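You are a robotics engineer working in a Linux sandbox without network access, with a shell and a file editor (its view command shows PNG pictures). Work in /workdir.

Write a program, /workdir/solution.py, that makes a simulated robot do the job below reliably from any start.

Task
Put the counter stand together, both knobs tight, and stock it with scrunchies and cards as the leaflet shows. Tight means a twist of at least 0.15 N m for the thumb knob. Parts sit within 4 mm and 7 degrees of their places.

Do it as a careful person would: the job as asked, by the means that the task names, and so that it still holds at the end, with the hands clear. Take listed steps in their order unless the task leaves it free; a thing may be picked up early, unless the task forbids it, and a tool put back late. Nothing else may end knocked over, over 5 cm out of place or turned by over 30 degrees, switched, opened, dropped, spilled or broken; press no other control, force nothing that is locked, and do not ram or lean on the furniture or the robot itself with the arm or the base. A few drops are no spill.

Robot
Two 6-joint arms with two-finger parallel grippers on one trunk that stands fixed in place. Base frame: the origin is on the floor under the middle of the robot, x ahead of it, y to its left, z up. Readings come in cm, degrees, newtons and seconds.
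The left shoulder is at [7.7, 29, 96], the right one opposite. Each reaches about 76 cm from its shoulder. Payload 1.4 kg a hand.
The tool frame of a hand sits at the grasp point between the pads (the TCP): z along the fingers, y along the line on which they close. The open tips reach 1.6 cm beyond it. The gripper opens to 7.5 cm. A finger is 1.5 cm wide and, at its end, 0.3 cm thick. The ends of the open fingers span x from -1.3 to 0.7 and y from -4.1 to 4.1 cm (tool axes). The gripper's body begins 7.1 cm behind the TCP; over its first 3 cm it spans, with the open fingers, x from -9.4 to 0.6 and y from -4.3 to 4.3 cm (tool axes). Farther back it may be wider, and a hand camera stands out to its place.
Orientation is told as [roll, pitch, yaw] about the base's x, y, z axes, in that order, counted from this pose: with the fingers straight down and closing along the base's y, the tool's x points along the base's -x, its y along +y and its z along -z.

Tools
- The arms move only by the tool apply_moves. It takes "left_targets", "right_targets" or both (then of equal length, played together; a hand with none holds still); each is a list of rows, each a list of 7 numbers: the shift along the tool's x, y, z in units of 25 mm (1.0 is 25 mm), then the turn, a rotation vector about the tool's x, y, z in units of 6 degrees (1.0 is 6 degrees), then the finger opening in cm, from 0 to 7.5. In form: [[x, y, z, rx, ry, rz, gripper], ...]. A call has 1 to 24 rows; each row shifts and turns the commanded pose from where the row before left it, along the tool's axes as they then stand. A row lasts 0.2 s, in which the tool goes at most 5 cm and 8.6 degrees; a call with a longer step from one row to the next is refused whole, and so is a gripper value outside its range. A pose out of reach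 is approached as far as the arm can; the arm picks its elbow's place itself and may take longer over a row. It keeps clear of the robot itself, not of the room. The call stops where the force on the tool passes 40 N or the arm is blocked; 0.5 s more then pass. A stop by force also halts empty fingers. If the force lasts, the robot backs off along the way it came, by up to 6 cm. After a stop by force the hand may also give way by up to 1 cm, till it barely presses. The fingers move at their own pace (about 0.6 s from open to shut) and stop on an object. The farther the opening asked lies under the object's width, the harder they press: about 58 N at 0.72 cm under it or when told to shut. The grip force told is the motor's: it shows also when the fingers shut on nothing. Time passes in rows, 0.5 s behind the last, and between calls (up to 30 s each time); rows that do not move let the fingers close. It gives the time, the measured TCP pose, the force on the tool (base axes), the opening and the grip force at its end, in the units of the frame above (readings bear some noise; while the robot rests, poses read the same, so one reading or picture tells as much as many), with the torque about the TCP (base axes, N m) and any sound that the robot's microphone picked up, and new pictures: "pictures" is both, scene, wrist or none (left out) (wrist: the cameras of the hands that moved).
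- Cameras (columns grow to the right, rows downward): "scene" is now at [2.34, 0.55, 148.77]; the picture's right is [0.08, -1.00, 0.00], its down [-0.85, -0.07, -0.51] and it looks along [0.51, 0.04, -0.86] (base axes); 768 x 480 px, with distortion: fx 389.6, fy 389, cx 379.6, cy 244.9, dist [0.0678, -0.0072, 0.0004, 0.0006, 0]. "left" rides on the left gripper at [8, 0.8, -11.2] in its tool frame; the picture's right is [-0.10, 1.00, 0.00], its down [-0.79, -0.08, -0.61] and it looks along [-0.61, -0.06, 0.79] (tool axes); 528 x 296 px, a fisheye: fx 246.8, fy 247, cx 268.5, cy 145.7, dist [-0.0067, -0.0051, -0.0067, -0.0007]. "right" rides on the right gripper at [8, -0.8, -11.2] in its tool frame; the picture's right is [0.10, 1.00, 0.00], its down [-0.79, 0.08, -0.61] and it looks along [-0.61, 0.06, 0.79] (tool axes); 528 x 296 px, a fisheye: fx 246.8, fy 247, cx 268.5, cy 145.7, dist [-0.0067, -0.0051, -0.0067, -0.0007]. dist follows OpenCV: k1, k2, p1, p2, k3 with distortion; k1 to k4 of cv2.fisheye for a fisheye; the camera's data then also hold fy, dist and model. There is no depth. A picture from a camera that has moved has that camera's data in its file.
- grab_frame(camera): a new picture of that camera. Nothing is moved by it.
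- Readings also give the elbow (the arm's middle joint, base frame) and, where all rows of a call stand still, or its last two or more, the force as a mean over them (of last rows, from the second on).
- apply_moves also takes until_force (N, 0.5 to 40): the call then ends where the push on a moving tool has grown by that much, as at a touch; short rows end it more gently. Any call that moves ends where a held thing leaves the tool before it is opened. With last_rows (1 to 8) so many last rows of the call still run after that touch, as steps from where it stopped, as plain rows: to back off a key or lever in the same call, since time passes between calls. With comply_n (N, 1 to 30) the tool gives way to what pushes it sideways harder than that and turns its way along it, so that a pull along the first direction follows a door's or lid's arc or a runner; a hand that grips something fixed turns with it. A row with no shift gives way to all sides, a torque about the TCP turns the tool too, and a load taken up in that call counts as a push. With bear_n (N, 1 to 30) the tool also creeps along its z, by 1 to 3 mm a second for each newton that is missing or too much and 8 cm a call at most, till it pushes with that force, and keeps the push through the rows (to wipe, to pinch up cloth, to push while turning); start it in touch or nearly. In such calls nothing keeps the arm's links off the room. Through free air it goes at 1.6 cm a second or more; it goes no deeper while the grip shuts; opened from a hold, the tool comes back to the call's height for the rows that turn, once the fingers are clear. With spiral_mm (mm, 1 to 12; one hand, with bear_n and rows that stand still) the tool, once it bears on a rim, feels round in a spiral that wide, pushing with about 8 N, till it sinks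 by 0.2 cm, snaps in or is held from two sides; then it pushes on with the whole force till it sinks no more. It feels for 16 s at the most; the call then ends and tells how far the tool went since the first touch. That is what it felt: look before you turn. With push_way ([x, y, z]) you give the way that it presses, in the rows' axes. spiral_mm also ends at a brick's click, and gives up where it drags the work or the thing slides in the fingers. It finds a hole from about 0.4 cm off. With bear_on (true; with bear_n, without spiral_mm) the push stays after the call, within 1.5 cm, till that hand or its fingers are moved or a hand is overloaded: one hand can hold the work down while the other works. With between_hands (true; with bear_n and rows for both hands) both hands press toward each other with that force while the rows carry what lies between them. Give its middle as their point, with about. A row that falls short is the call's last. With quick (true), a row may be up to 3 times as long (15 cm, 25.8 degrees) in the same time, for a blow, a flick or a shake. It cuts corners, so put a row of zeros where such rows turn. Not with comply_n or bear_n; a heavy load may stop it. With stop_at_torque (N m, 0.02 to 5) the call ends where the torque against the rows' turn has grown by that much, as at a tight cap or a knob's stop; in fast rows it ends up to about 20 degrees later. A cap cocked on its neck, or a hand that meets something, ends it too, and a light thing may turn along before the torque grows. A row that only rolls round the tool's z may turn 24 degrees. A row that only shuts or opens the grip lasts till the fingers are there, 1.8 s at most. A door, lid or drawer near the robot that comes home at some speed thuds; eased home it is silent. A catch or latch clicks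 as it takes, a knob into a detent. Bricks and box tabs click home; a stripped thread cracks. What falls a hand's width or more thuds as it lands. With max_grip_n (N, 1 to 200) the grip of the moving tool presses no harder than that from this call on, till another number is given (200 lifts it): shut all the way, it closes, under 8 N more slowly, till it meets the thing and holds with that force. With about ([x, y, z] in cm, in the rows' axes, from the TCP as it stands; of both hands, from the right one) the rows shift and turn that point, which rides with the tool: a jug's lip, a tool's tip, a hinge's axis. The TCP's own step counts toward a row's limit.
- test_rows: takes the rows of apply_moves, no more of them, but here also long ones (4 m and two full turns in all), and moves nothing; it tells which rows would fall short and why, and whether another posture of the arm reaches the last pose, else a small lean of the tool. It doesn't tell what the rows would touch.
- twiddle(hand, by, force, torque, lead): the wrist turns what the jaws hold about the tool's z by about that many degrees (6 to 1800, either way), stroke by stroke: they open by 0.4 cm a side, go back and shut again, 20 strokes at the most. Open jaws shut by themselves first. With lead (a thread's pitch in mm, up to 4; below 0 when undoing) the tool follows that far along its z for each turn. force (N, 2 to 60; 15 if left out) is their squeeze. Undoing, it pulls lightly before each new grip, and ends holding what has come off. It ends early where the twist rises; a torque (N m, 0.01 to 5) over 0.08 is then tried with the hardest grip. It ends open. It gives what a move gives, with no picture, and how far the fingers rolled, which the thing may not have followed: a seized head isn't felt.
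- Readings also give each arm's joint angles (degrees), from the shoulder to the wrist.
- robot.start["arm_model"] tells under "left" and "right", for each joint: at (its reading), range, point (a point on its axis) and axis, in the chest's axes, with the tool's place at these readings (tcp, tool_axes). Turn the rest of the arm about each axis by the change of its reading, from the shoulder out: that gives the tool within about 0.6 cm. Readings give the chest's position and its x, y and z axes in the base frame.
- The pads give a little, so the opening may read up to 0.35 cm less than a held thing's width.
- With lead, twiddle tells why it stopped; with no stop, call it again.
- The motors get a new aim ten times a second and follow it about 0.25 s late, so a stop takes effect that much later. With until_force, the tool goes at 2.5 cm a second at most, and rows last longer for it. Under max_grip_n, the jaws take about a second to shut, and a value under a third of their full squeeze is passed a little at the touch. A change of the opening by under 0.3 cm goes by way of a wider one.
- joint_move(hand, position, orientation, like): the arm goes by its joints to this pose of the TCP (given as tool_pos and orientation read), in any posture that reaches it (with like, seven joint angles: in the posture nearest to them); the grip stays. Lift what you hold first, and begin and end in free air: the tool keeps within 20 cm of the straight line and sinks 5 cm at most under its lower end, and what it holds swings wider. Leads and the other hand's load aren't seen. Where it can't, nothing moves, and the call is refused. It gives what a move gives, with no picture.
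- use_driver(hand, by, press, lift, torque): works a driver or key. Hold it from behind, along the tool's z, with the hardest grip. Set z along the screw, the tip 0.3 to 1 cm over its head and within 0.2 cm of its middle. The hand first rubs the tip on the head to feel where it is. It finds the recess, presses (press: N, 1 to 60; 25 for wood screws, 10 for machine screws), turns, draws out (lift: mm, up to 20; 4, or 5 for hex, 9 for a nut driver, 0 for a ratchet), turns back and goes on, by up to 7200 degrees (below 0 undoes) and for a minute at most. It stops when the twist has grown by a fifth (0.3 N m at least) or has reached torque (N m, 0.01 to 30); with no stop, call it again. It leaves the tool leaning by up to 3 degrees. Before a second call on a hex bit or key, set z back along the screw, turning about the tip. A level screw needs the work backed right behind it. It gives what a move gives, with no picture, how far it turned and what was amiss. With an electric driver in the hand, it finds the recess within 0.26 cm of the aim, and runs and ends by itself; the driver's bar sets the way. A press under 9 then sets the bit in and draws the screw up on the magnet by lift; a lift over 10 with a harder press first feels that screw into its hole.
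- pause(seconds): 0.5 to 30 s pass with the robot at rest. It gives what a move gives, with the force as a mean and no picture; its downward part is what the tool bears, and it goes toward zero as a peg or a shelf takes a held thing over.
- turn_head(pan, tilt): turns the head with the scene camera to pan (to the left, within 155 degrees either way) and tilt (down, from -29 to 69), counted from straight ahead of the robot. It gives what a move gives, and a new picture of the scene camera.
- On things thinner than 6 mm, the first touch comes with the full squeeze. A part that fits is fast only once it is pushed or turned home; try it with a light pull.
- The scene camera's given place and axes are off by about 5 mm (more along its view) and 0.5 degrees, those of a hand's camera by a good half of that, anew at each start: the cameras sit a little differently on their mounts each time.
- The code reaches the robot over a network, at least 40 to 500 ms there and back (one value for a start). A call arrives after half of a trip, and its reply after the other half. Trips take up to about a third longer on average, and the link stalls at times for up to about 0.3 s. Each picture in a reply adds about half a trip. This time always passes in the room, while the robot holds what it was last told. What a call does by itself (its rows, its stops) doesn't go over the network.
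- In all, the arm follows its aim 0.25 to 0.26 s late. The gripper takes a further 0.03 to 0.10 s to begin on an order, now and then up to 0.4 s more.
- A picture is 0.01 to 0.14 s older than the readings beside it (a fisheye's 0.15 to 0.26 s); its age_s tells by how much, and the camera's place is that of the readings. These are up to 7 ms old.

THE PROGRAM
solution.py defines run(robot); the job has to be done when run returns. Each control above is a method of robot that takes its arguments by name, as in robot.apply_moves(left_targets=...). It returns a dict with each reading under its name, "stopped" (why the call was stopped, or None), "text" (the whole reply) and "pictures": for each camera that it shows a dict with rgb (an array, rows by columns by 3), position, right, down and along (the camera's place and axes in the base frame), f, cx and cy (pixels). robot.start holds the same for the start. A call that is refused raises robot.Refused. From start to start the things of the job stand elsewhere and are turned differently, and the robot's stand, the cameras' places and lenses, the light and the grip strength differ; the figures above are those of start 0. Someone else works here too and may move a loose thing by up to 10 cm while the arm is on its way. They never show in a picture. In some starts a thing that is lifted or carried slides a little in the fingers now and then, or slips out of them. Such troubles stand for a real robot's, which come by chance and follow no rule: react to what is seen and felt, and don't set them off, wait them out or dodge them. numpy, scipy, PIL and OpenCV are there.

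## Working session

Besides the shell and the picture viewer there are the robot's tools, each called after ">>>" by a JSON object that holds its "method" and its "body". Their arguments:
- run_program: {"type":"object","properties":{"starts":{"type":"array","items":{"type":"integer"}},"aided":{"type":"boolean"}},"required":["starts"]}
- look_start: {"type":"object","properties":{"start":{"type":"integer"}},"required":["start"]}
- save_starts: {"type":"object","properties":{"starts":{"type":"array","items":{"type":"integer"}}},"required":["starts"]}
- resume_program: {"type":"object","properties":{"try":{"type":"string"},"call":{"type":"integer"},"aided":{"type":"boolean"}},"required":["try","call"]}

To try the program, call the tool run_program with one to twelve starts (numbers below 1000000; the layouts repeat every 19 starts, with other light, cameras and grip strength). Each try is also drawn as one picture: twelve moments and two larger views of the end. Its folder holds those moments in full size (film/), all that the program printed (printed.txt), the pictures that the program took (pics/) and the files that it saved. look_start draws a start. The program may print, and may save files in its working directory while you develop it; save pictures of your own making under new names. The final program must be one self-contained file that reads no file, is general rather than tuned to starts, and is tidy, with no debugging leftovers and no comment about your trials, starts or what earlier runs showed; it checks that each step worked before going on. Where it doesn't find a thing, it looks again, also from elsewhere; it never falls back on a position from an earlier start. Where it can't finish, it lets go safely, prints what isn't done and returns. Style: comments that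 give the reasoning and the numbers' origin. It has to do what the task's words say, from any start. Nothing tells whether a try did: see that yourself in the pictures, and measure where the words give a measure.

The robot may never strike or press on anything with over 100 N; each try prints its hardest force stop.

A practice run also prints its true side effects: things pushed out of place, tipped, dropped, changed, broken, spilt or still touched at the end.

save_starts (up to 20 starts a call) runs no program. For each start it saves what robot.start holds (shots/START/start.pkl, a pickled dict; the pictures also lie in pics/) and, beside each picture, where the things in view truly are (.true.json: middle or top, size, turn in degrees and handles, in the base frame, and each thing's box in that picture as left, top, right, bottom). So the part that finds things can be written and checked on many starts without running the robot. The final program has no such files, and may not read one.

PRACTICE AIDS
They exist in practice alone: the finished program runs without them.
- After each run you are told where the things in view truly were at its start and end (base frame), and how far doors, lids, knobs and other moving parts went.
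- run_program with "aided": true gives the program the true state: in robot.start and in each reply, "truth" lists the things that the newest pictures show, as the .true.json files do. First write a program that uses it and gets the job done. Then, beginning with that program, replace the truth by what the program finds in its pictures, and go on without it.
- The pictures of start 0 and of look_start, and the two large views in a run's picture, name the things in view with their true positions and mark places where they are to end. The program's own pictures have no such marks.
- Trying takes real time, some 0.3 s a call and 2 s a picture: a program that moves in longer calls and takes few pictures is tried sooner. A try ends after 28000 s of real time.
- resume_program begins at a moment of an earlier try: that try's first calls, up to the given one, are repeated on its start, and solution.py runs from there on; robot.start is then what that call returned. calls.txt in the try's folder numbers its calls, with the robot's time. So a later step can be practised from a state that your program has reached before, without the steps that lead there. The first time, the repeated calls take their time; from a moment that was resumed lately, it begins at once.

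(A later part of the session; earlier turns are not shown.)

```bash
cd /workdir/dev; ls -la; wc -l p*.py; cat build.py
```

```text
total 69484
drwxr-xr-x 2 agent agent     4096 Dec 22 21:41 .
drwxr-xr-x 8 agent agent     4096 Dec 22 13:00 ..
-rwxr-xr-x 1 agent agent      243 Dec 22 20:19 D
-rwxr-xr-x 1 agent agent      117 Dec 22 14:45 E
-rw-r--r-- 1 agent agent      695 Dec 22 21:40 a_.py
-rw-r--r-- 1 agent agent     4091 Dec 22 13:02 ba.py
-rw-r--r-- 1 agent agent 34637567 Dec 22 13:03 ba1.0.pkl
-rw-r--r-- 1 agent agent 34637567 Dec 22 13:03 ba2.2.pkl
-rw-r--r-- 1 agent agent   986395 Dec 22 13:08 ba4.pkl
-rwxr-xr-x 1 agent agent      931 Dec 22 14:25 build.py
-rw-r--r-- 1 agent agent   472138 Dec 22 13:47 cal13.pkl
-rw-r--r-- 1 agent agent      384 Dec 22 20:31 calls.py
-rw-r--r-- 1 agent agent      754 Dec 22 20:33 cand.py
-rw-r--r-- 1 agent agent     1761 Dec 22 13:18 e1.py
-rw-r--r-- 1 agent agent      953 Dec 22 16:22 e10.py
-rw-r--r-- 1 agent agent     1064 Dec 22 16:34 e11.py
-rw-r--r-- 1 agent agent      943 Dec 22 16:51 e12.py
-rw-r--r-- 1 agent agent      115 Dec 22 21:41 e13.py
-rw-r--r-- 1 agent agent     1753 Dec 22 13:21 e2.py
-rw-r--r-- 1 agent agent     1162 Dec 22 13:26 e3.py
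-rw-r--r-- 1 agent agent     1769 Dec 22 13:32 e4.py
-rw-r--r-- 1 agent agent      985 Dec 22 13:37 e5.py
-rw-r--r-- 1 agent agent      804 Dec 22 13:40 e6.py
-rw-r--r-- 1 agent agent      934 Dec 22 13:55 e7.py
-rw-r--r-- 1 agent agent     1252 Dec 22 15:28 e8.py
-rw-r--r-- 1 agent agent     1296 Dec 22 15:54 e9.py
-rw-r--r-- 1 agent agent      992 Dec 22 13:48 ed.py
-rwxr-xr-x 1 agent agent     1053 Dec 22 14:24 fr.py
-rw-r--r-- 1 agent agent      816 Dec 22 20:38 heads.py
-rw-r--r-- 1 agent agent      632 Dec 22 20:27 knobs.py
-rw-r--r-- 1 agent agent     4888 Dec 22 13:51 lab.py
-rw-r--r-- 1 agent agent    93313 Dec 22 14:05 layouts.pkl
-rw-r--r-- 1 agent agent     1375 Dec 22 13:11 old_parts.py
-rw-r--r-- 1 agent agent     1974 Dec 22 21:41 p10_geom.py
-rw-r--r-- 1 agent agent    19399 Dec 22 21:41 p20_vision.py
-rw-r--r-- 1 agent agent     4030 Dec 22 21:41 p30_parts.py
-rw-r--r-- 1 agent agent    12934 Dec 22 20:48 p40_world.py
-rw-r--r-- 1 agent agent    23009 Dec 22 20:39 p50_arm.py
-rw-r--r-- 1 agent agent    11275 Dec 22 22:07 p60_rig.py
-rw-r--r-- 1 agent agent    14084 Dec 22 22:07 p70_hands.py
-rw-r--r-- 1 agent agent    36694 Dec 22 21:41 p80_job.py
-rw-r--r-- 1 agent agent     3182 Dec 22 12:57 probe_base.py
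-rw-r--r-- 1 agent agent      873 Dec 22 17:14 s1.py
-rw-r--r-- 1 agent agent      675 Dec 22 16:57 s2.py
-rw-r--r-- 1 agent agent      960 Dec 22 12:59 sheet.py
-rwxr-xr-x 1 agent agent     2436 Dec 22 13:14 show.py
-rw-r--r-- 1 agent agent     2103 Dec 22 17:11 sim.py
-rw-r--r-- 1 agent agent     2698 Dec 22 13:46 t_cal.py
-rw-r--r-- 1 agent agent     2959 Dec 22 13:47 t_cal2.py
-rw-r--r-- 1 agent agent      283 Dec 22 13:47 t_cal3.py
-rw-r--r-- 1 agent agent     1664 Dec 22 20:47 t_held.py
-rw-r--r-- 1 agent agent      994 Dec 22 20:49 t_shots.py
-rw-r--r-- 1 agent agent      852 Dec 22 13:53 t_survey.py
-rw-r--r-- 1 agent agent     1101 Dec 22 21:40 t_tip.py
-rw-r--r-- 1 agent agent     4883 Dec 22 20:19 tail_dev.py
    82 p10_geom.py
   369 p20_vision.py
    85 p30_parts.py
   255 p40_world.py
   415 p50_arm.py
   205 p60_rig.py
   229 p70_hands.py
   679 p80_job.py
    65 probe_base.py
  2384 total
#!/usr/bin/env python3
"""build.py final | dev [exp.py] [015.2:315 ...]"""
import sys,glob,base64,zlib,pickle
src=''.join(open(f).read().rstrip('\n')+'\n\n\n' for f in sorted(glob.glob('/workdir/dev/p[0-9][0-9]_*.py'))).rstrip('\n')+'\n'
a=sys.argv[1:]
if a[0]!='final':
    src+=open('/workdir/dev/tail_dev.py').read(); R=[]
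    for x in a[1:]:
        if x.endswith('.py'): src+=open('/workdir/dev/'+x).read(); continue
        run,n=x.split(':'); d='/workdir/runs/'+run.replace('.','_start')
        o=[e[3] for e in pickle.load(open(d+'/log.pkl','rb'))[0] if e[0]<=int(n) and isinstance(e[3],dict) and 'left_tool_pos' in e[3]][-1]
        R.append((list(o['left_tool_pos'])+list(o['right_tool_pos']),int(n),base64.b64encode(zlib.compress(open(f'{d}/ck{n}.pkl','rb').read()))))
    if R: src+=f"\nRESUME={R!r}\n"
compile(src,'solution.py','exec')
open('/workdir/solution.py','w').write(src); print(len(src.split('\n')),'lines')
```

```bash
cd /workdir/dev; cat p80_job.py
```

```text
# ---------------------------------------------------------------- the job

KNOB_REACH = 44.0  # cm from an arm's base, fingers straight down at the height of the knobs
WORK_SPOT = (39, 2)
PATIENCE = 5  # setbacks at one step before it is given up
TIGHT = 0.26  # N m: the task's 0.15, and twice the scatter of the readings on top


def whorl(step, count):
    """Offsets about `step` apart that fill a disc from its middle out, as a sunflower's seeds do."""
    return [step * np.sqrt(i) * np.array([np.cos(2.4 * i), np.sin(2.4 * i)]) for i in range(count)]


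class Place:
    """Where a part belongs: a pose on another part."""

    def __init__(self, name, kind, colour, base, local):
        self.name, self.kind, self.colour, self.base, self.local = name, kind, colour, base, local
        self.thing, self.seat, self.finished = None, local, False

    @property
    def at(self):
        return self.base.at @ self.local

    def takes(self, thing):
        return (thing.kind, thing.colour) == (self.kind, self.colour)

    @property
    def filled(self):
        return self.thing is not None and self.thing.state == "home"

    @property
    def done(self):
        """A knob has to be tightened too, and a card squared."""
        return self.filled and (self.finished or self.kind not in ("knob", "card"))


class Job(Hands):
    def __init__(self, robot):
        super().__init__(robot)
        self.rail, = self.all("rail")
        self.rack_stood = None
        sides, floor = {1: "left", -1: "right"}, PLINTH_TOP - SOCKET_DEPTH

        def pair(kind, colours, base, socket, height):
            return [Place(f"{sides[side]} {colour} {kind}", kind, colour, base, shift(socket[0], side * socket[1], height))
                    for side, colour in zip(sides, colours)]

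        # in the order of the leaflet
        self.places = pair("post", ["wood"] * 2, self.plinth, ROUND_SOCKET, floor)
        self.places += pair("upright", ["white"] * 2, self.plinth, SQUARE_SOCKET, floor)
        for layer, colours in enumerate(zip(STACKS[1], STACKS[-1])):
            self.places += pair("scrunchie", colours, self.plinth, ROUND_SOCKET, PLINTH_TOP + 1.4 * layer)
        self.places.append(Place("rail", "rail", "white", self.plinth, RAIL_SEAT))
        self.places += pair("knob", ["pink"] * 2, self.rail, (0, SQUARE_SOCKET[1]), RAIL_TOP)
        self.places.append(Place("header", "header", "pink", self.rail, shift(z=SLOT_FLOOR)))
        self.places += [Place(f"{colour} card", "card", colour, self.rail, shift(-4, HOOKS[colour], HOOK_HEIGHT - CARD_HOLE - CARD_PLAY))
                        for colour in ("orange", "green", "red", "blue")]

    def begin(self):
        for arm in self.arms:
            self.park(arm)
        self.survey(self.turn_head(0, 55))
        for arm in self.arms:
            self.calibrate(arm)
            self.park(arm)
        self.survey(self.view())

    def bring(self, place, back, short=np.eye(4)):
        """Fetches a part for a place. Returns the arm, the part, and its seat in the base's axes."""
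        things = [thing for thing in self.things if place.takes(thing) and thing.state in ("loose", "held")]
        if not things:
            raise Trouble(f"no part found for the {place.name}")
        arm, spin = self.fetch(things, place.at @ short, back)
        for each in self.places:
            each.thing = None if each.thing is arm.load else each.thing
        place.thing, place.seat, place.finished, arm.way_out = arm.load, place.local @ spin, False, back
        return arm, arm.load, place.seat

    def plug(self, place):
        """Puts a post or an upright into its socket, which has only tenths of a millimetre to spare.

        The peg comes down leaning, so that its low edge dips into the socket from some
        millimetres off. It slides till that edge meets the wall, and is stood up from there.
        """
        arm, peg, seat = self.bring(place, (SOCKET_DEPTH + 1.5) * EZ)
        mouth, radius = seat @ shift(z=SOCKET_DEPTH), 0.8 if peg.round else 1.13
        lean = 16 if peg.round else 14

        def leaning(way, lean, inset, up, sway=0.0):
            return (self.plinth.at @ mouth @ turn(EZ, way) @ shift(radius - inset, 0, up) @ turn(EY, lean)
                    @ turn(EX, sway) @ shift(-radius) @ turn(EZ, -way) @ inv(peg.local))

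        def ease(way):
            joints = arm.joints_for(np.array([leaning(way, lean, inset, up) for inset in (0, 0.5) for up in (-0.5, 2)]))
            leeway = arm.leeway(joints).min()
            return leeway if leeway < 0 else min(leeway / 10, arm.clearance(joints, self.solids([peg]), 2).min())

        def depth():
            return -(inv(self.plinth.at @ mouth) @ peg.at)[2, 3]

        way = max(range(45, 405, 30 if peg.round else 90), key=ease)
        along, across, _ = (self.plinth.at @ mouth @ turn(EZ, way))[:3, :3].T
        arm.line(leaning(way, lean, 0.5, 1.2))
        eyes = [arm] + self.watch(self.other(arm), put(self.plinth.at @ mouth, [(0, 0, 0.3), (0, 0, 2)]), arm.camera)
        for _ in range(4):
            peg.loosen(peg.jolt(0.2, 3))
            self.look(eyes, self.plinth, peg)
            arm.line(leaning(way, lean, 0.5, 0.8))
            self.look(eyes, self.plinth, peg)
            foot = peg.local[:3, 3]
            arm.home_in(leaning(way, lean, 0.5, 0.3), about=foot, within=0.12)
            arm.line(leaning(way, lean, 0.5, -0.5), 0.2)
            arm.press([leaning(way, lean, 0.5 * (1 - i / 7), -0.25) for i in range(8)],
                      [min(i / 2, 2) * along + shake * across - 3.5 * EZ
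                       for i, shake in enumerate((0, 0, 1, -1, 1, -1, 0.5, 0))], foot)
            arm.press([leaning(way, lean - (lean + 2) * i / 11, 0, -0.3, 1.5 * np.sin(i * np.pi / 2)) for i in range(12)],
                      1.5 * along - 4.5 * EZ, foot)
            dbg('stood', depth())
            for force in (5, 6, 7):
                arm.press([leaning(60 * i, 2 * (i < 11), 0, -depth() - 0.5) for i in range(12)], -force * EZ, foot)
                dbg('wiggled', depth())
                if depth() > SOCKET_DEPTH - 0.2:
                    break
            arm.press([arm.at] * 3, 0 * EZ)
            self.plinth.loosen(self.plinth.jolt(0.2, 0.5))
            peg.loosen(peg.jolt(0.2, 2))
            self.look(eyes, self.plinth, peg)
            dbg('seen', depth(), rel(peg, self.plinth.at @ seat))
            if depth() > SOCKET_DEPTH - 0.5:
                hook('plugged', self, arm, peg, eyes, seat)
                self.release(arm, self.plinth, -3 * arm.at[:3, 2] + EZ)
                peg.attach(self.plinth, seat, spread(0.03, 0.5))  # let go, it stands straight on its flat foot
                return
            arm.line(shift(z=depth() + 1.2) @ arm.at, 0.6)
        raise Trouble(f"the {place.name} does not go in")

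    def handles(self, arm, peg, track, tilt, swing):
        """Tool poses that hold a peg while the plinth follows a track. A post may turn in the fingers."""
        pegs = track @ peg.local
        if not peg.round:
            return pegs @ pads((0, 0, 9), swing, tilt, 0.8)
        points = (pegs @ shift(z=5))[:, :3, 3]
        return np.array([pads(point, heading(point - arm.linkage.base[:3, 3]) + swing, tilt, 0.8) for point in points])

    def knob_reach(self, at):
        """How far the harder knob is from its arm's base, with the plinth at a pose."""
        return max(norm((put(at, (SQUARE_SOCKET[0], arm.sign * SQUARE_SOCKET[1], 0)) - arm.linkage.base[:3, 3])[:2])
                   for arm in self.arms)

    def find_track(self):
        """Poses that lead the plinth to the work spot, past the rack and over few loose things."""
        loose = [thing for thing in self.things[2:] if thing.state == "loose" and not thing.parent]
        firm = self.solids(loose + [thing for thing in self.things if self.plinth in (thing, thing.parent)])
        skins = [put(thing.at, thing.skin) * (1, 1, 0) + (0, 0, TABLE + 1) for thing in loose]
        start = np.r_[self.plinth.at[:2, 3], heading(self.plinth.at[:, 0])]
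        rim = self.plinth.skin[self.plinth.skin[:, 2] < 1] + EZ
        least = min(firm.gap(put(self.plinth.at, rim)).min() - 0.2, 2)
        legs = {}

        def leg(a, b):
            if (a, b) not in legs:
                count = int(max(norm(np.subtract(a, b)[:2]) / 0.8, abs(a[2] - b[2]) / 2.5)) + 1
                track = np.array([shift(x, y, TABLE) @ turn(EZ, yaw) for x, y, yaw in np.linspace(a, b, count + 1)[1:]])
                swept = sum((self.plinth.shape.bulk(at) for at in track[::-3]), Shape())
                clear = firm.gap(np.concatenate([put(at, rim) for at in track[::-2]])).min() > least
                legs[a, b] = track, swept, {thing for thing, skin in zip(loose, skins) if clear and swept.gap(skin).min() < 2}, clear
            return legs[a, b]

        options = []
        reversed_ = abs(start[2]) > 45
        for goal in itertools.product((36, 38, 40), range(-4, 9, 2)):
            if self.knob_reach(shift(*goal)) > KNOB_REACH - 1.5:
                continue
            pivots = itertools.product((43, 46), range(-9, 16, 3)) if reversed_ else [goal, (start[0], goal[1]), (goal[0], start[1])]
            for pivot, yaw in itertools.product(pivots, (-360, 0, 360)):
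                if abs(yaw - start[2]) < 200:
                    stops = [tuple(start), (*pivot, start[2]), (*pivot, yaw), (*goal, yaw)]
                    tracks, swept, hit, clear = zip(*map(leg, stops, stops[1:]))
                    if all(clear):
                        track, hit = np.concatenate(tracks), set().union(*hit)
                        cost = norm(np.subtract(goal, WORK_SPOT)) + 4 * len(hit) + 0.1 * len(track)
                        options.append((cost, track, sum(swept, Shape()), [thing for thing in loose if thing in hit]))
        if not options:
            raise Trouble("no room to draw the plinth near")
        return min(options, key=lambda option: option[0])[1:]

    def holds(self, arm, pegs, track):
        """The best ways for an arm to hold one of some pegs: (poses that it lasts, ease, joints, how)."""
        stand = [thing for thing in self.things if self.plinth in (thing, thing.parent)]
        room, options = self.solids(stand), []
        for peg in pegs:
            rest = sum((thing.shape.bulk(inv(self.plinth.at) @ thing.at) for thing in stand if thing is not peg), Shape())
            styles = (range(-10, 61, 10), range(-60, 61, 20)) if peg.round else (range(40, 71, 10), range(0, 360, 90))
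            for tilt, swing in itertools.product(*styles):
                tools = self.handles(arm, peg, track, tilt, swing)
                joints = arm.joints_for(np.array([tools, tools @ shift(z=-4)]))
                fine = (arm.leeway(joints).min(0) > 2).cumprod().astype(bool)
                if fine.any():
                    points, radii = arm.balls(joints[0, fine], 3.6)
                    gaps = rest.gap(np.concatenate([put(inv(at), some) for at, some in zip(track, points)]))
                    gaps = (gaps.reshape(-1, len(radii)) - radii).min(1)
                    fine[fine] = np.minimum(gaps, arm.clearance(joints[0, fine], room, 3.6)) > 1
                ease = -abs(tilt - 25) - (abs(swing) if peg.round else 100)
                options.append((fine.cumprod().sum(), ease, joints[0], (arm, peg, tilt, swing)))
        return sorted(options, key=lambda option: option[:2])[-20:]

    def haul(self, track):
        """Slides the plinth along a track, a hand on a peg at either end, as far as one hold allows."""
        ends = [[place.thing for place in self.places[side:4:2]] for side in (0, 1)]
        options = []
        for order in (ends, ends[::-1]):
            for a, b in itertools.product(*(self.holds(arm, pegs, track) for arm, pegs in zip(self.arms, order))):
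                count = min(a[0], b[0])
                count = count and (self.left.apart(a[2][:count], b[2][:count]) > 5).cumprod().sum()
                options.append((count, a[1] + b[1], (a[3], b[3])))
        count, _, grips = max(options, key=lambda option: option[0] + option[1] / 20 + 10 * (option[0] == len(track)))
        dbg('haul', count, len(track), [(h[1].kind, h[2:]) for h in grips])
        if count < min(len(track), 3):
            raise Trouble("the hands cannot take the plinth by its pegs")
        for arm, peg, *style in grips:
            tool = self.handles(arm, peg, self.plinth.at[None], *style)[0]
            self.close_in(arm, peg, inv(peg.at) @ tool, 3.6, -tool[:3, 2], right_of_way=arm is self.left)
        for arm, peg, *_ in grips:
            arm.grip(0, max_grip_n=8)  # lightly, so that the pegs can turn between the pads
            if abs(arm.width - 1.6) > 0.6:
                raise self.lose(peg, "is not in its socket")
        self.move({arm: arm.steps(arm.leading(arm.reach(self.handles(arm, peg, track[:count], *style))))
                   for arm, peg, *style in grips})
        lag = sum(norm((self.handles(arm, peg, track[:count], *style) - arm.at)[:, :3, 3]) for arm, peg, *style in grips)
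        at = track[lag.argmin()]
        dbg('hauled', lag.argmin(), lag.min(), at[:2, 3], heading(at[:, 0]))
        self.plinth.attach(None, at, self.plinth.sliding(at, 0.7, 2))
        for arm in self.arms:
            arm.press([arm.at] * 2, 0 * EZ)
            arm.grip(3.6)
        for arm in self.arms:
            arm.line(arm.at @ shift(z=-4))
        if not self.look(self.arms, self.plinth):
            raise self.lose(self.plinth, "did not follow the hands")
        dbg('seen', self.plinth.at[:2, 3], heading(self.plinth.at[:, 0]), tr('plinth'), tr('post'))

    def outlook(self, thing, spots, end):
        """The prospects of some spots for a thing, once the plinth is at the end of its track."""
        leftmost = thing is max(self.all(thing.kind), key=lambda each: each.centre[1])
        place = [place for place in self.places if place.takes(thing)][0 if leftmost else -1]
        now, self.plinth.local = self.plinth.local, end
        goal, handy = place.at, True
        if thing.kind == "knob":  # it has to lie on its own side, where the hand is clear of the hooks
            goal = end @ RAIL_SEAT @ place.local
            handy = [(inv(end) @ at)[1, 3] * np.sign(place.local[1, 3]) > 18 for at in spots]
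        prospects = self.prospects(thing, spots, self.ways_home(thing, goal), handy)
        self.plinth.local = now
        return prospects

    def draw_near(self):
        """The knobs are turned from straight above, which the arms can do only close to the robot."""
        for round_ in range(20):
            if self.knob_reach(self.plinth.at) < KNOB_REACH and abs(heading(self.plinth.at[:, 0])) < 6:
                return
            track, swept, to_move = self.find_track()
            if round_ < 8:  # later the stand is between the arms, so each knob goes to its own side now
                to_move += [knob for knob in self.all("knob", "loose") if self.outlook(knob, [knob.at], track[-1])[0] == np.inf]
< truncated lines 264-392 >
...so what counts is the rise over the free turns.
        """
        if not place.filled:
            self.start_knob(place)
        knob, grip = place.thing, pads((0, 0, 1.65), 0, 14, 0.8)
        arm = max(self.arms, key=lambda arm: len(self.stroke(arm, place, grip)))
        yaws = self.stroke(arm, place, grip)
        self.park(self.other(arm))
        self.sway(0.2)
        self.close_in(arm, knob, inv(knob.local) @ place.local @ turn(EZ, yaws[0]) @ grip, 4.0, 0.6 * EZ)
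        tools = np.array([place.at @ turn(EZ, yaw) @ grip for yaw in yaws])
        felt, twist = [0.08], 0.0
        for _ in range(10 * 360 // np.ptp(yaws)):
            arm.grip(0, max_grip_n=200)
            if abs(arm.width - 2.45) > 0.4:
                raise self.lose(knob, "is not on its stud")
            done = 1
            while done < len(tools) and twist < TIGHT:
                count = 3 if twist < 0.1 else 1
                arm.press(tools[done:done + count], -1.5 * EZ, led=True)
                felt.append(arm.twist())
                done, twist = done + count, felt[-1] - min(np.median(felt), 0.15)
            dbg('felt', np.array(felt[-8:]), twist_to(tools[min(done, len(tools)) - 1], arm.at)[:3])
            arm.press([arm.at] * 2, 0 * EZ)
            arm.grip(4.0)
            if twist >= TIGHT:
                place.finished = True
                knob.attach(self.rail, place.local, spread(0.03, 0.3))
                arm.line(arm.at @ shift(z=-2.5))
                return
            arm.take_aim()
            arm.follow(arm.reach(tools[::-1]))
        raise Trouble(f"the {place.name} does not get tight")

    def slide_rack(self, end):
        """Slides the rack to a pose by the foot of a card, which is pushed down so that it stays in its slot."""
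        twist, arm = twist_to(self.rack.at, end), self.nearest(self.rack)
        track = between(self.rack.at, end, int(max(norm(twist[:3]) / 0.3, norm(twist[3:]) / (1.5 * DEG))) + 2)
        options = []
        for card, tilt in itertools.product(self.all("card", "loose"), (25, 35, 45)):
            grip = pads((0, 0, 2.6), 0, tilt, 0.7)
            joints = arm.joints_for(track @ card.local @ grip)
            if card.parent and arm.clearance(joints[:1], self.solids([card]), 6)[0] > 0.1:
                options.append((min(arm.leeway(joints).min(), 10) - tilt / 100, card, grip))
        if not options:
            raise Trouble("the rack cannot be moved")
        _, card, grip = max(options, key=lambda option: option[0])
        self.close_in(arm, card, grip, 6.0, -(card.at @ grip)[:3, 2])
        arm.grip(0, max_grip_n=30)
        tools = track @ card.local @ grip
        arm.press(tools, 3 * unit(np.gradient(tools[:, :3, 3], axis=0)) - 3.5 * EZ, led=True)
        dbg('slid', card, twist[:2], twist[5] / DEG, (arm.at - tools[-1])[:3, 3], arm.force)
        arm.press([arm.at] * 2, -EZ)
        at = arm.at @ inv(card.local @ grip)
        at = shift(*at[:2, 3], TABLE) @ turn(EZ, heading(at[:, 0]))
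        self.rack.attach(None, at, self.rack.sliding(at, 0.6, 3))
        arm.grip(6.0)
        arm.line(arm.at @ shift(z=-4))
        if not self.look([arm], self.rack):
            raise self.lose(self.rack, "did not follow the hand")
        dbg('rack', rel(self.rack, end), tr('card'))

    def present_header(self, header, onward):
        """The nearest pose of the rack at which the fingers can take the header flat between them."""
        arm, rack = self.nearest(self.rack), self.rack
        obstacles = self.solids([thing for thing in self.things if rack in (thing, thing.parent)])
        least = min(obstacles.gap(put(rack.at, rack.skin)).min() - 0.1, 2)
        grips = np.array([grip.at for grip, cost in zip(GRIPS["header"], onward[self.arms.index(arm)]) if cost < np.inf])
        moves = itertools.product(range(-20, 5), range(-8, 9), range(-60, 21, 4))
        for x, y, yaw in sorted(moves, key=lambda move: norm(np.multiply(move, (1, 1, 0.25)))) if len(grips) else ():
            end = shift(x, y) @ rack.at @ turn(EZ, yaw)
            # The soft arm may leave the rack a little short of where it is sent.
            short = shift(x=1) @ end @ turn(EZ, 3) @ header.local
            if (arm.leeway(arm.joints_for(np.array([short @ grips, shift(z=4) @ short @ grips]))).min(0).max() > 3
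                    and self.table.gap(put(end, rack.skin)).max() < -1
                    and min(obstacles.gap(put(at, rack.skin)).min() for at in between(rack.at, end, 6)) > least):
                return end
        raise Trouble("the header is out of reach")

    def return_rack(self):
        for _ in range(3 * (self.rack_stood is not None)):
            off = twist_to(self.rack_stood, self.rack.at)
            if norm(off[:3]) > 2 or norm(off[3:]) > 10 * DEG:
                self.slide_rack(self.rack_stood)
        self.rack_stood = None

    def crown(self, place):
        """Stands the header in the rail's slot: one corner first, along to the slot's end, and then level."""
        header, = self.all("header")
        onward = self.ways(header, place.at, 2.5 * EZ)
        for _ in range(3):
            if header.parent is self.rack and (self.ways(header, header.at, 4 * EZ) + onward).min() == np.inf:
                self.rack_stood = self.rack.at if self.rack_stood is None else self.rack_stood
                self.slide_rack(self.present_header(header, onward))
        checkpoint(self, 'presented')
        arm, header, seat = self.bring(place, 2.5 * EZ)
        depth, corner = RIDGE_TOP - SLOT_FLOOR, np.array([0, 7 * arm.sign, 0])  # the corner next to the camera

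        def dipped(slant, inset, up):
            return (place.at @ pose(corner + (0, -inset * arm.sign, depth + up)) @ turn(EX, -slant * arm.sign)
                    @ pose(-corner) @ inv(header.local))

        def heights():
            """Looks how far the two lower corners are from the slot's floor."""
            header.loosen(header.jolt(0.1, 2))
            self.sway(0.1)
            if self.look(eyes, header) is False and not arm.load:
                raise self.lose(header, "has not stayed in its slot")
            dbg('header', rel(header, place.at), tr('header'), tr('rail'))
            return norm(put(inv(place.at) @ header.at, [corner, -corner])[:, ::2])

        arm.line(dipped(8, 0.8, 1.2))
        slot = put(place.at, [(0, -4, 0), (0, 4, 0), (0, 0, 4)])
        eyes = [arm] + (self.watch(self.other(arm), slot, arm.camera) or [None])
        for _ in range(4):
            heights()
            arm.line(dipped(8, 0.8, 0.8), 0.3)
            heights()
            if arm.peck(dipped(8, 0.8, 0), put(header.local, corner), 0.7, np.array([0, 1, -1, 2, -2, 3, -3]) * 0.08):
                # The slot is only a millimetre longer than the header, so the corner is pushed against its end.
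                way = [(8, inset) for inset in np.linspace(0.8, -0.2, 8)] + [(slant, -0.2) for slant in range(7, -1, -1)]
                pushes = [min(i / 2, 2.5) * arm.sign * place.at[:3, 1] - 1.5 * EZ for i in range(len(way))]
                arm.press([dipped(*step, -depth) for step in way + [(0, 0)] * 3], pushes + [-2 * EZ] * 3,
                          put(header.local, corner), led=True)
                arm.press([arm.at] * 2, -0.5 * EZ)
                if heights().max() < 0.45:
                    self.release(arm, self.rail, -3 * arm.at[:3, 2])
                    header.attach(self.rail, seat, spread(0.1, 2))
                    if heights().max() > 0.45:
                        raise self.lose(header, "is not down in its slot")
                    return
            arm.line(dipped(8, 0.8, 1.2), 0.3)
        raise Trouble("the header does not go into its slot")

    def hook_on(self, place, short):
        """Threads a card onto its hook from the front, and lets it down `short` cm before its place."""
        run, inward = place.local[0, 3] - HOOK_TIP, place.at[:3, 0]
        arm, card, seat = self.bring(place, (short - run - 2) * inward, shift(x=-short))

        def before(out, up=CARD_PLAY):
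            return place.at @ shift(-out, 0, up) @ inv(card.local)

        def hole():
            """Looks where the card's hole is, from the hook's tip."""
            card.loosen(card.jolt(0.1, 3))
            self.sway(0.1)
            self.look([arm], card)
            dbg('card', rel(card, place.at))
            return put(inv(place.at) @ card.at, CARD_HOLE * EZ) - (-run, 0, CARD_HOLE + CARD_PLAY)

        for _ in range(4):
            hole()
            arm.line(before(run + 1), 0.5)
            hole()
            arm.take_aim()
            arm.home_in(before(run + 0.3), -inward, about=put(card.local, CARD_HOLE * EZ))
            arm.line(before(short), 0.3)
            on, *off = hole()
            if on > 0.8 and norm(off) < 0.55:
                arm.line(before(short, 0.1), 0.3)
                self.release(arm, self.rail, -2.5 * inward)
                card.attach(self.rail, seat @ shift(x=-short), spread(0.2, (3, 3, 8)))
                return
            arm.line(before(run + 1.5), 0.3)
        raise Trouble(f"the {place.name} does not go onto its hook")

    def hang(self, place):
        """Hangs a card near the tip of its hook, clear of its neighbours, and pushes it on to its place.

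        A card keeps any twist that it gets on a hook. The push with two fingertips squares it.
        """
        if not place.filled:
            self.hook_on(place, 1.2)
        card = place.thing
        tips = [shift(-0.25, 0, CARD_HOLE) @ tool_axes(0, tilt) @ shift(0.7, 0, -1.55) for tilt in (38, 46, 55)]
        tips, arm = max(itertools.product(tips, self.arms[::-1]),
                        key=lambda pair: min(pair[1].leeway(pair[1].joints_for(place.at @ pair[0])), 4))
        for _ in range(3):
            if norm((arm.at - place.at @ tips)[:3, 3]) > 6:
                arm.travel(place.at @ shift(x=-4) @ tips)
            if not self.look([arm], card):
                raise self.lose(card, "is not on its hook")
            dbg('hangs', rel(card, place.at), [t for t in tr('hang') if abs(t[0][1] - card.at[1, 3]) < 2.5])
            out, *_, twisted = twist_to(place.at, card.at)
            if out > -0.3 and abs(twisted) < 3.5 * DEG:
                place.finished = True
                return
            arm.opening = 3.0
            arm.line(place.at @ shift(x=out - 1.5) @ tips, 0.5)
            arm.line(place.at @ shift(x=max(0, out + 0.15)) @ tips, 0.1)
            card.attach(self.rail, place.local @ shift(x=(inv(place.at) @ arm.at @ inv(tips))[0, 3]), spread(0.2, (3, 3, 8)))
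            arm.line(place.at @ shift(x=-1) @ tips, 0.15)
            arm.opening = 6.0
            arm.line(place.at @ shift(x=-3) @ tips)
        raise Trouble(f"the {place.name} does not hang square")

    def locate(self, view, thing):
        """A part that was lost on its way may have dropped into its place."""
        for place in self.places:
            if place.thing is thing:
                thing.attach(place.base, place.seat, spread((1.0 if thing.kind == "card" else 0.15, 0.15, 0.15), 2))
                if self.belief.observe(view, thing, thing.shape, self.cover(thing), thing.rough).good:
                    thing.state, thing.fallen = "home", False
                    return
        super().locate(view, thing)

    def recover(self):
        """Clears the view and finds every part again, looking from elsewhere for those that are lost."""
        dropped = [thing for thing in self.things if thing.state == "lost" and thing.fallen]
        for arm in self.arms:
            arm.back_out()
        for arm in self.arms:
            self.park(arm)
        self.survey(self.view())
        for arm, x, y in itertools.product(self.arms, (40, 52), (12, 35)):
            if not arm.load and any(thing.state == "lost" for thing in self.things):
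                arm.travel(shift(x - 10, y * arm.sign, 104) @ tool_axes((y - 35) * arm.sign, x - 10), WIDE)
                self.survey(self.view(arm))
        for arm in self.arms:
            if arm.load and arm.load.kind not in ("header", "card"):  # it may sit badly in the fingers
                dropped.append(arm.load)
                with contextlib.suppress(Trouble):
                    self.put_down(arm, self.spots(arm.load))
        for thing in dropped:
            if thing.state == "loose":
                self.study(thing)

    def inspect(self):
        """A last look at the whole stand, for a part that has left its place and lies elsewhere."""
        self.recover()
        view = self.view()
        for thing in self.things:
            if thing.state == "home":
                fit = self.observe(view, thing)
                dbg('inspect', thing, fit.match, fit.due, fit.good)
                if fit.due > 5 and not fit.good and Plan(view, self.cover(None), self.table).find(thing):
                    raise self.lose(thing, "has left its place")

    def advance(self, place):
        if place.kind in ("scrunchie", "rail"):
            self.draw_near()
        if place.kind == "card":
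            self.return_rack()
        {"post": self.plug, "upright": self.plug, "scrunchie": self.thread, "rail": self.lay,
         "knob": self.screw, "header": self.crown, "card": self.hang}[place.kind](place)

    def work(self):
        """Fills the places in order. After a setback it looks round and starts that step over."""
        setbacks, upset = [], any(thing.state == "lost" for thing in self.things)
        while True:
            place = next((place for place in self.places if not place.done), None)
            if setbacks.count(place) == PATIENCE:
                return
            try:
                if upset:
                    upset = False
                    self.recover()
                elif place:
                    checkpoint(self, place.name)
                    self.advance(place)
                else:
                    return self.inspect()
            except (Trouble, self.robot.Refused) as trouble:
                dbg('TROUBLE', trouble)
                setbacks.append(place)
                upset = True

    def leave(self):
        """Sets down what the hands still hold, takes them away, and tells what is left to do."""
        for arm in self.arms:
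            try:
                arm.back_out()
                if arm.load:
                    spots = self.spots(arm.load)  # a card cannot be laid flat; stood on its edge, it lies down itself
                    self.put_down(arm, spots + [at @ inv(arm.load.rests[0]) for at in spots])
                self.park(arm)
            except (Trouble, self.robot.Refused) as trouble:
                print(f"The {arm.side} hand is not clear: {trouble}.")
        undone = [place.name for place in self.places if not place.done]
        print(f"Not done: {', '.join(undone)}." if undone else "The stand is built and stocked.")


def run(robot):
    job = Job(robot)
    job.begin()
    job.work()
    checkpoint(job, 'end')
    job.leave()
```

```bash
cd /workdir/dev; sed -n 256,400p p80_job.py
```

```text
    def draw_near(self):
        """The knobs are turned from straight above, which the arms can do only close to the robot."""
        for round_ in range(20):
            if self.knob_reach(self.plinth.at) < KNOB_REACH and abs(heading(self.plinth.at[:, 0])) < 6:
                return
            track, swept, to_move = self.find_track()
            if round_ < 8:  # later the stand is between the arms, so each knob goes to its own side now
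                to_move += [knob for knob in self.all("knob", "loose") if self.outlook(knob, [knob.at], track[-1])[0] == np.inf]
            if to_move:
                spots = self.spots(to_move[0], swept)
                self.set_aside(to_move[0], spots, np.minimum(self.outlook(to_move[0], spots, track[-1]), 50))
            else:
                self.haul(track)
        raise Trouble("the plinth does not come near")

    def thread(self, place):
        """Lowers a scrunchie over its post, down onto the stack."""
        post = min(self.all("post"), key=lambda post: norm(post.centre - place.at[:3, 3]))
        above = post.local[2, 3] + POST_LENGTH - place.local[2, 3]
        arm, ring, seat = self.bring(place, (above + 2) * EZ)
        ring.loosen(ring.jolt(0.2, 3))
        self.look([arm], post, ring)
        arm.home_in(shift(z=above + 0.6) @ self.plinth.at @ seat @ inv(ring.local), within=0.15)
        self.look([arm], post, ring)
        dbg('ring', rel(ring, self.plinth.at @ seat), arm.width)
        arm.line(shift(z=0.2) @ self.plinth.at @ seat @ inv(ring.local), 0.5)
        dbg('down', rel(ring, self.plinth.at @ seat), arm.width)
        self.release(arm, self.plinth, 4 * EZ)
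        ring.attach(self.plinth, seat, ring.sliding(seat, 0.2, 1, 0.1, 2))
        self.plinth.loosen(self.plinth.jolt(0.1, 0.3))
        if self.look([arm], ring) is False:
            raise self.lose(ring, "is not on its post")
        dbg('left', rel(ring, self.plinth.at @ seat))

    def lay(self, place):
        """Lays the rail over both studs, which have half a millimetre to spare in its holes.

        Rubbing about would find nothing, for the loose uprights sway along. So it pecks.
        """
        arm, rail, seat = self.bring(place, (STUD + 1.5) * EZ)
        holes = [(0, side * SQUARE_SOCKET[1], 0) for side in (1, -1)]
        uprights = [each for each in self.places if each.kind == "upright"]

        def over(up, aside=(0, 0)):
            return self.plinth.at @ seat @ shift(*aside, up) @ inv(rail.local)

        def height(sway):
            """Looks how far the rail's higher end is above its seat."""
            for each in uprights:
                each.thing.attach(self.plinth, each.local, spread(0.02, sway))
            self.plinth.loosen(self.plinth.sliding(self.plinth.at, 0.05, 0.2, 0.05, 0.2))
            rail.loosen(rail.jolt(0.05, 2))
            self.look(eyes, rail)
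            dbg('rail', rel(rail, self.plinth.at @ seat), tr('rail'))
            return put(inv(self.plinth.at @ seat) @ rail.at, holes)[:, 2].max()

        far = max(uprights, key=lambda each: norm(each.at[:3, 3] - arm.linkage.base[:3, 3]))
        stud = put(far.at, [(0, 0, UPRIGHT_LENGTH - 1), (0, 0, STUD_TIP + 2)])
        eyes = [arm] + self.watch(self.other(arm), stud, arm.camera)
        for aside in whorl(0.05, 12):
            arm.line(over(STUD + 0.8), 0.3)
            height(0.1)
            if arm.peck(over(STUD, aside), put(rail.local, holes), 0.9) and height(2) < STUD - 0.3:
                arm.line(over(-0.3), 0.2)
                for force in (2, 3, 4):
                    arm.press([over(-0.1, 0.2 * way) for way in ring(1, count=8)[:, :2]], -force * EZ, rail.local[:3, 3])
                    arm.press([over(0)] * 3, 0 * EZ)
                    if height(2) < 0.5:
                        self.release(arm, self.plinth)
                        rail.attach(self.plinth, seat, spread(0.15, 1))
                        if height(1) > 0.3:
                            raise self.lose(rail, "is not down on the uprights")
                        return
        raise Trouble("the rail does not go over the studs")

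    def sway(self, cm):
        """Allows for the rail having swayed on the uprights, which have play in their sockets."""
        self.rail.loosen(spread((cm, cm, 0.02), 0.3))
        for upright in self.all("upright"):
            upright.loosen(spread(0, cm / UPRIGHT_LENGTH / DEG))

    def stroke(self, arm, place, grip):
        """The headings, 7 degrees apart, of the longest clockwise turn that an arm can give a knob."""
        yaws = np.arange(360, -360, -7)
        tools = np.array([[place.at @ shift(z=up) @ turn(EZ, yaw) @ grip for yaw in yaws] for up in (0, 2.1)])
        fine = arm.leeway(arm.joints_for(tools)).min(0) > 3
        return max(np.split(yaws, np.flatnonzero(~fine)), key=len)[1:]

    def start_knob(self, place):
        """Sets a knob on its stud, turns it under a light push, and tries with a pull whether the thread has it."""
        proud = STUD - RAIL_TOP
        arm, knob, _ = self.bring(place, (proud + 1.5) * EZ)
        yaws = self.stroke(arm, place, inv(knob.local))
        dbg('stroke', arm.side, len(yaws), arm.hold.cost)
        self.park(self.other(arm))

        def over(up, yaw=yaws[0]):
            return place.at @ shift(z=proud + up) @ turn(EZ, yaw) @ inv(knob.local)

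        def look():
            knob.loosen(knob.jolt(0.05, 2))
            self.sway(0.15)
            self.look([arm], knob)
            dbg('knob', (inv(place.at) @ knob.at)[:3, 3])

        def comes_along(yaw):
            """Lifts the knob 0.6 cm off the stud's tip, and looks whether that end of the rail has come up too."""
            arm.line(over(0.6, yaw), 0.15)
            rise = 0.25 * np.array([0, 0, 1, 1 / place.local[1, 3], 0, 0])
            doubt = np.outer(rise, rise) + spread((0.2, 0.2, 0.05), 0.6)
            fit = Fit(self.view(arm), self.rail.shape, self.rail.at, doubt, self.cover(self.rail))
            dbg('knob', (inv(fit.at @ place.local) @ knob.at)[:3, 3], 'pulled', (inv(place.at) @ knob.at)[2, 3], fit.match)
            return (inv(fit.at @ place.local) @ knob.at)[2, 3] < proud + 0.2

        look()
        arm.travel(over(1.3))
        arm.line(over(0.6), 0.3)
        for attempt in range(4):
            if not attempt or not comes_along(yaws[0]):
                look()
                arm.peck(over(0), knob.local[:3, 3], 0.5, (0,))
            arm.press([over(-0.3, yaw) for yaw in yaws], -3 * EZ, knob.local[:3, 3], led=True)
            look()
            if comes_along(yaws[-1]):
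                arm.press([over(up, yaws[-1]) for up in (0.3, 0, -0.3, -0.3)], -2 * EZ, knob.local[:3, 3], led=True)
                arm.press([arm.at] * 2, 0 * EZ)
                self.release(arm, self.rail, 2 * EZ)
                knob.attach(self.rail, place.local @ shift(z=0.5), spread(0.05, 0.5))
                return
            arm.follow(arm.reach(np.array([over(0.3, yaw) for yaw in yaws[::-1]])))
        raise Trouble(f"the {place.name} does not take the thread")

    def screw(self, place):
        """Turns a knob down, stroke by stroke, till it is tight.

        That takes six turns, and then the twist grows by 0.0075 N m a degree. The joints'
        friction reads as a twist too, so what counts is the rise over the free turns.
        """
        if not place.filled:
            self.start_knob(place)
        knob, grip = place.thing, pads((0, 0, 1.65), 0, 14, 0.8)
        arm = max(self.arms, key=lambda arm: len(self.stroke(arm, place, grip)))
        yaws = self.stroke(arm, place, grip)
        self.park(self.other(arm))
        self.sway(0.2)
```

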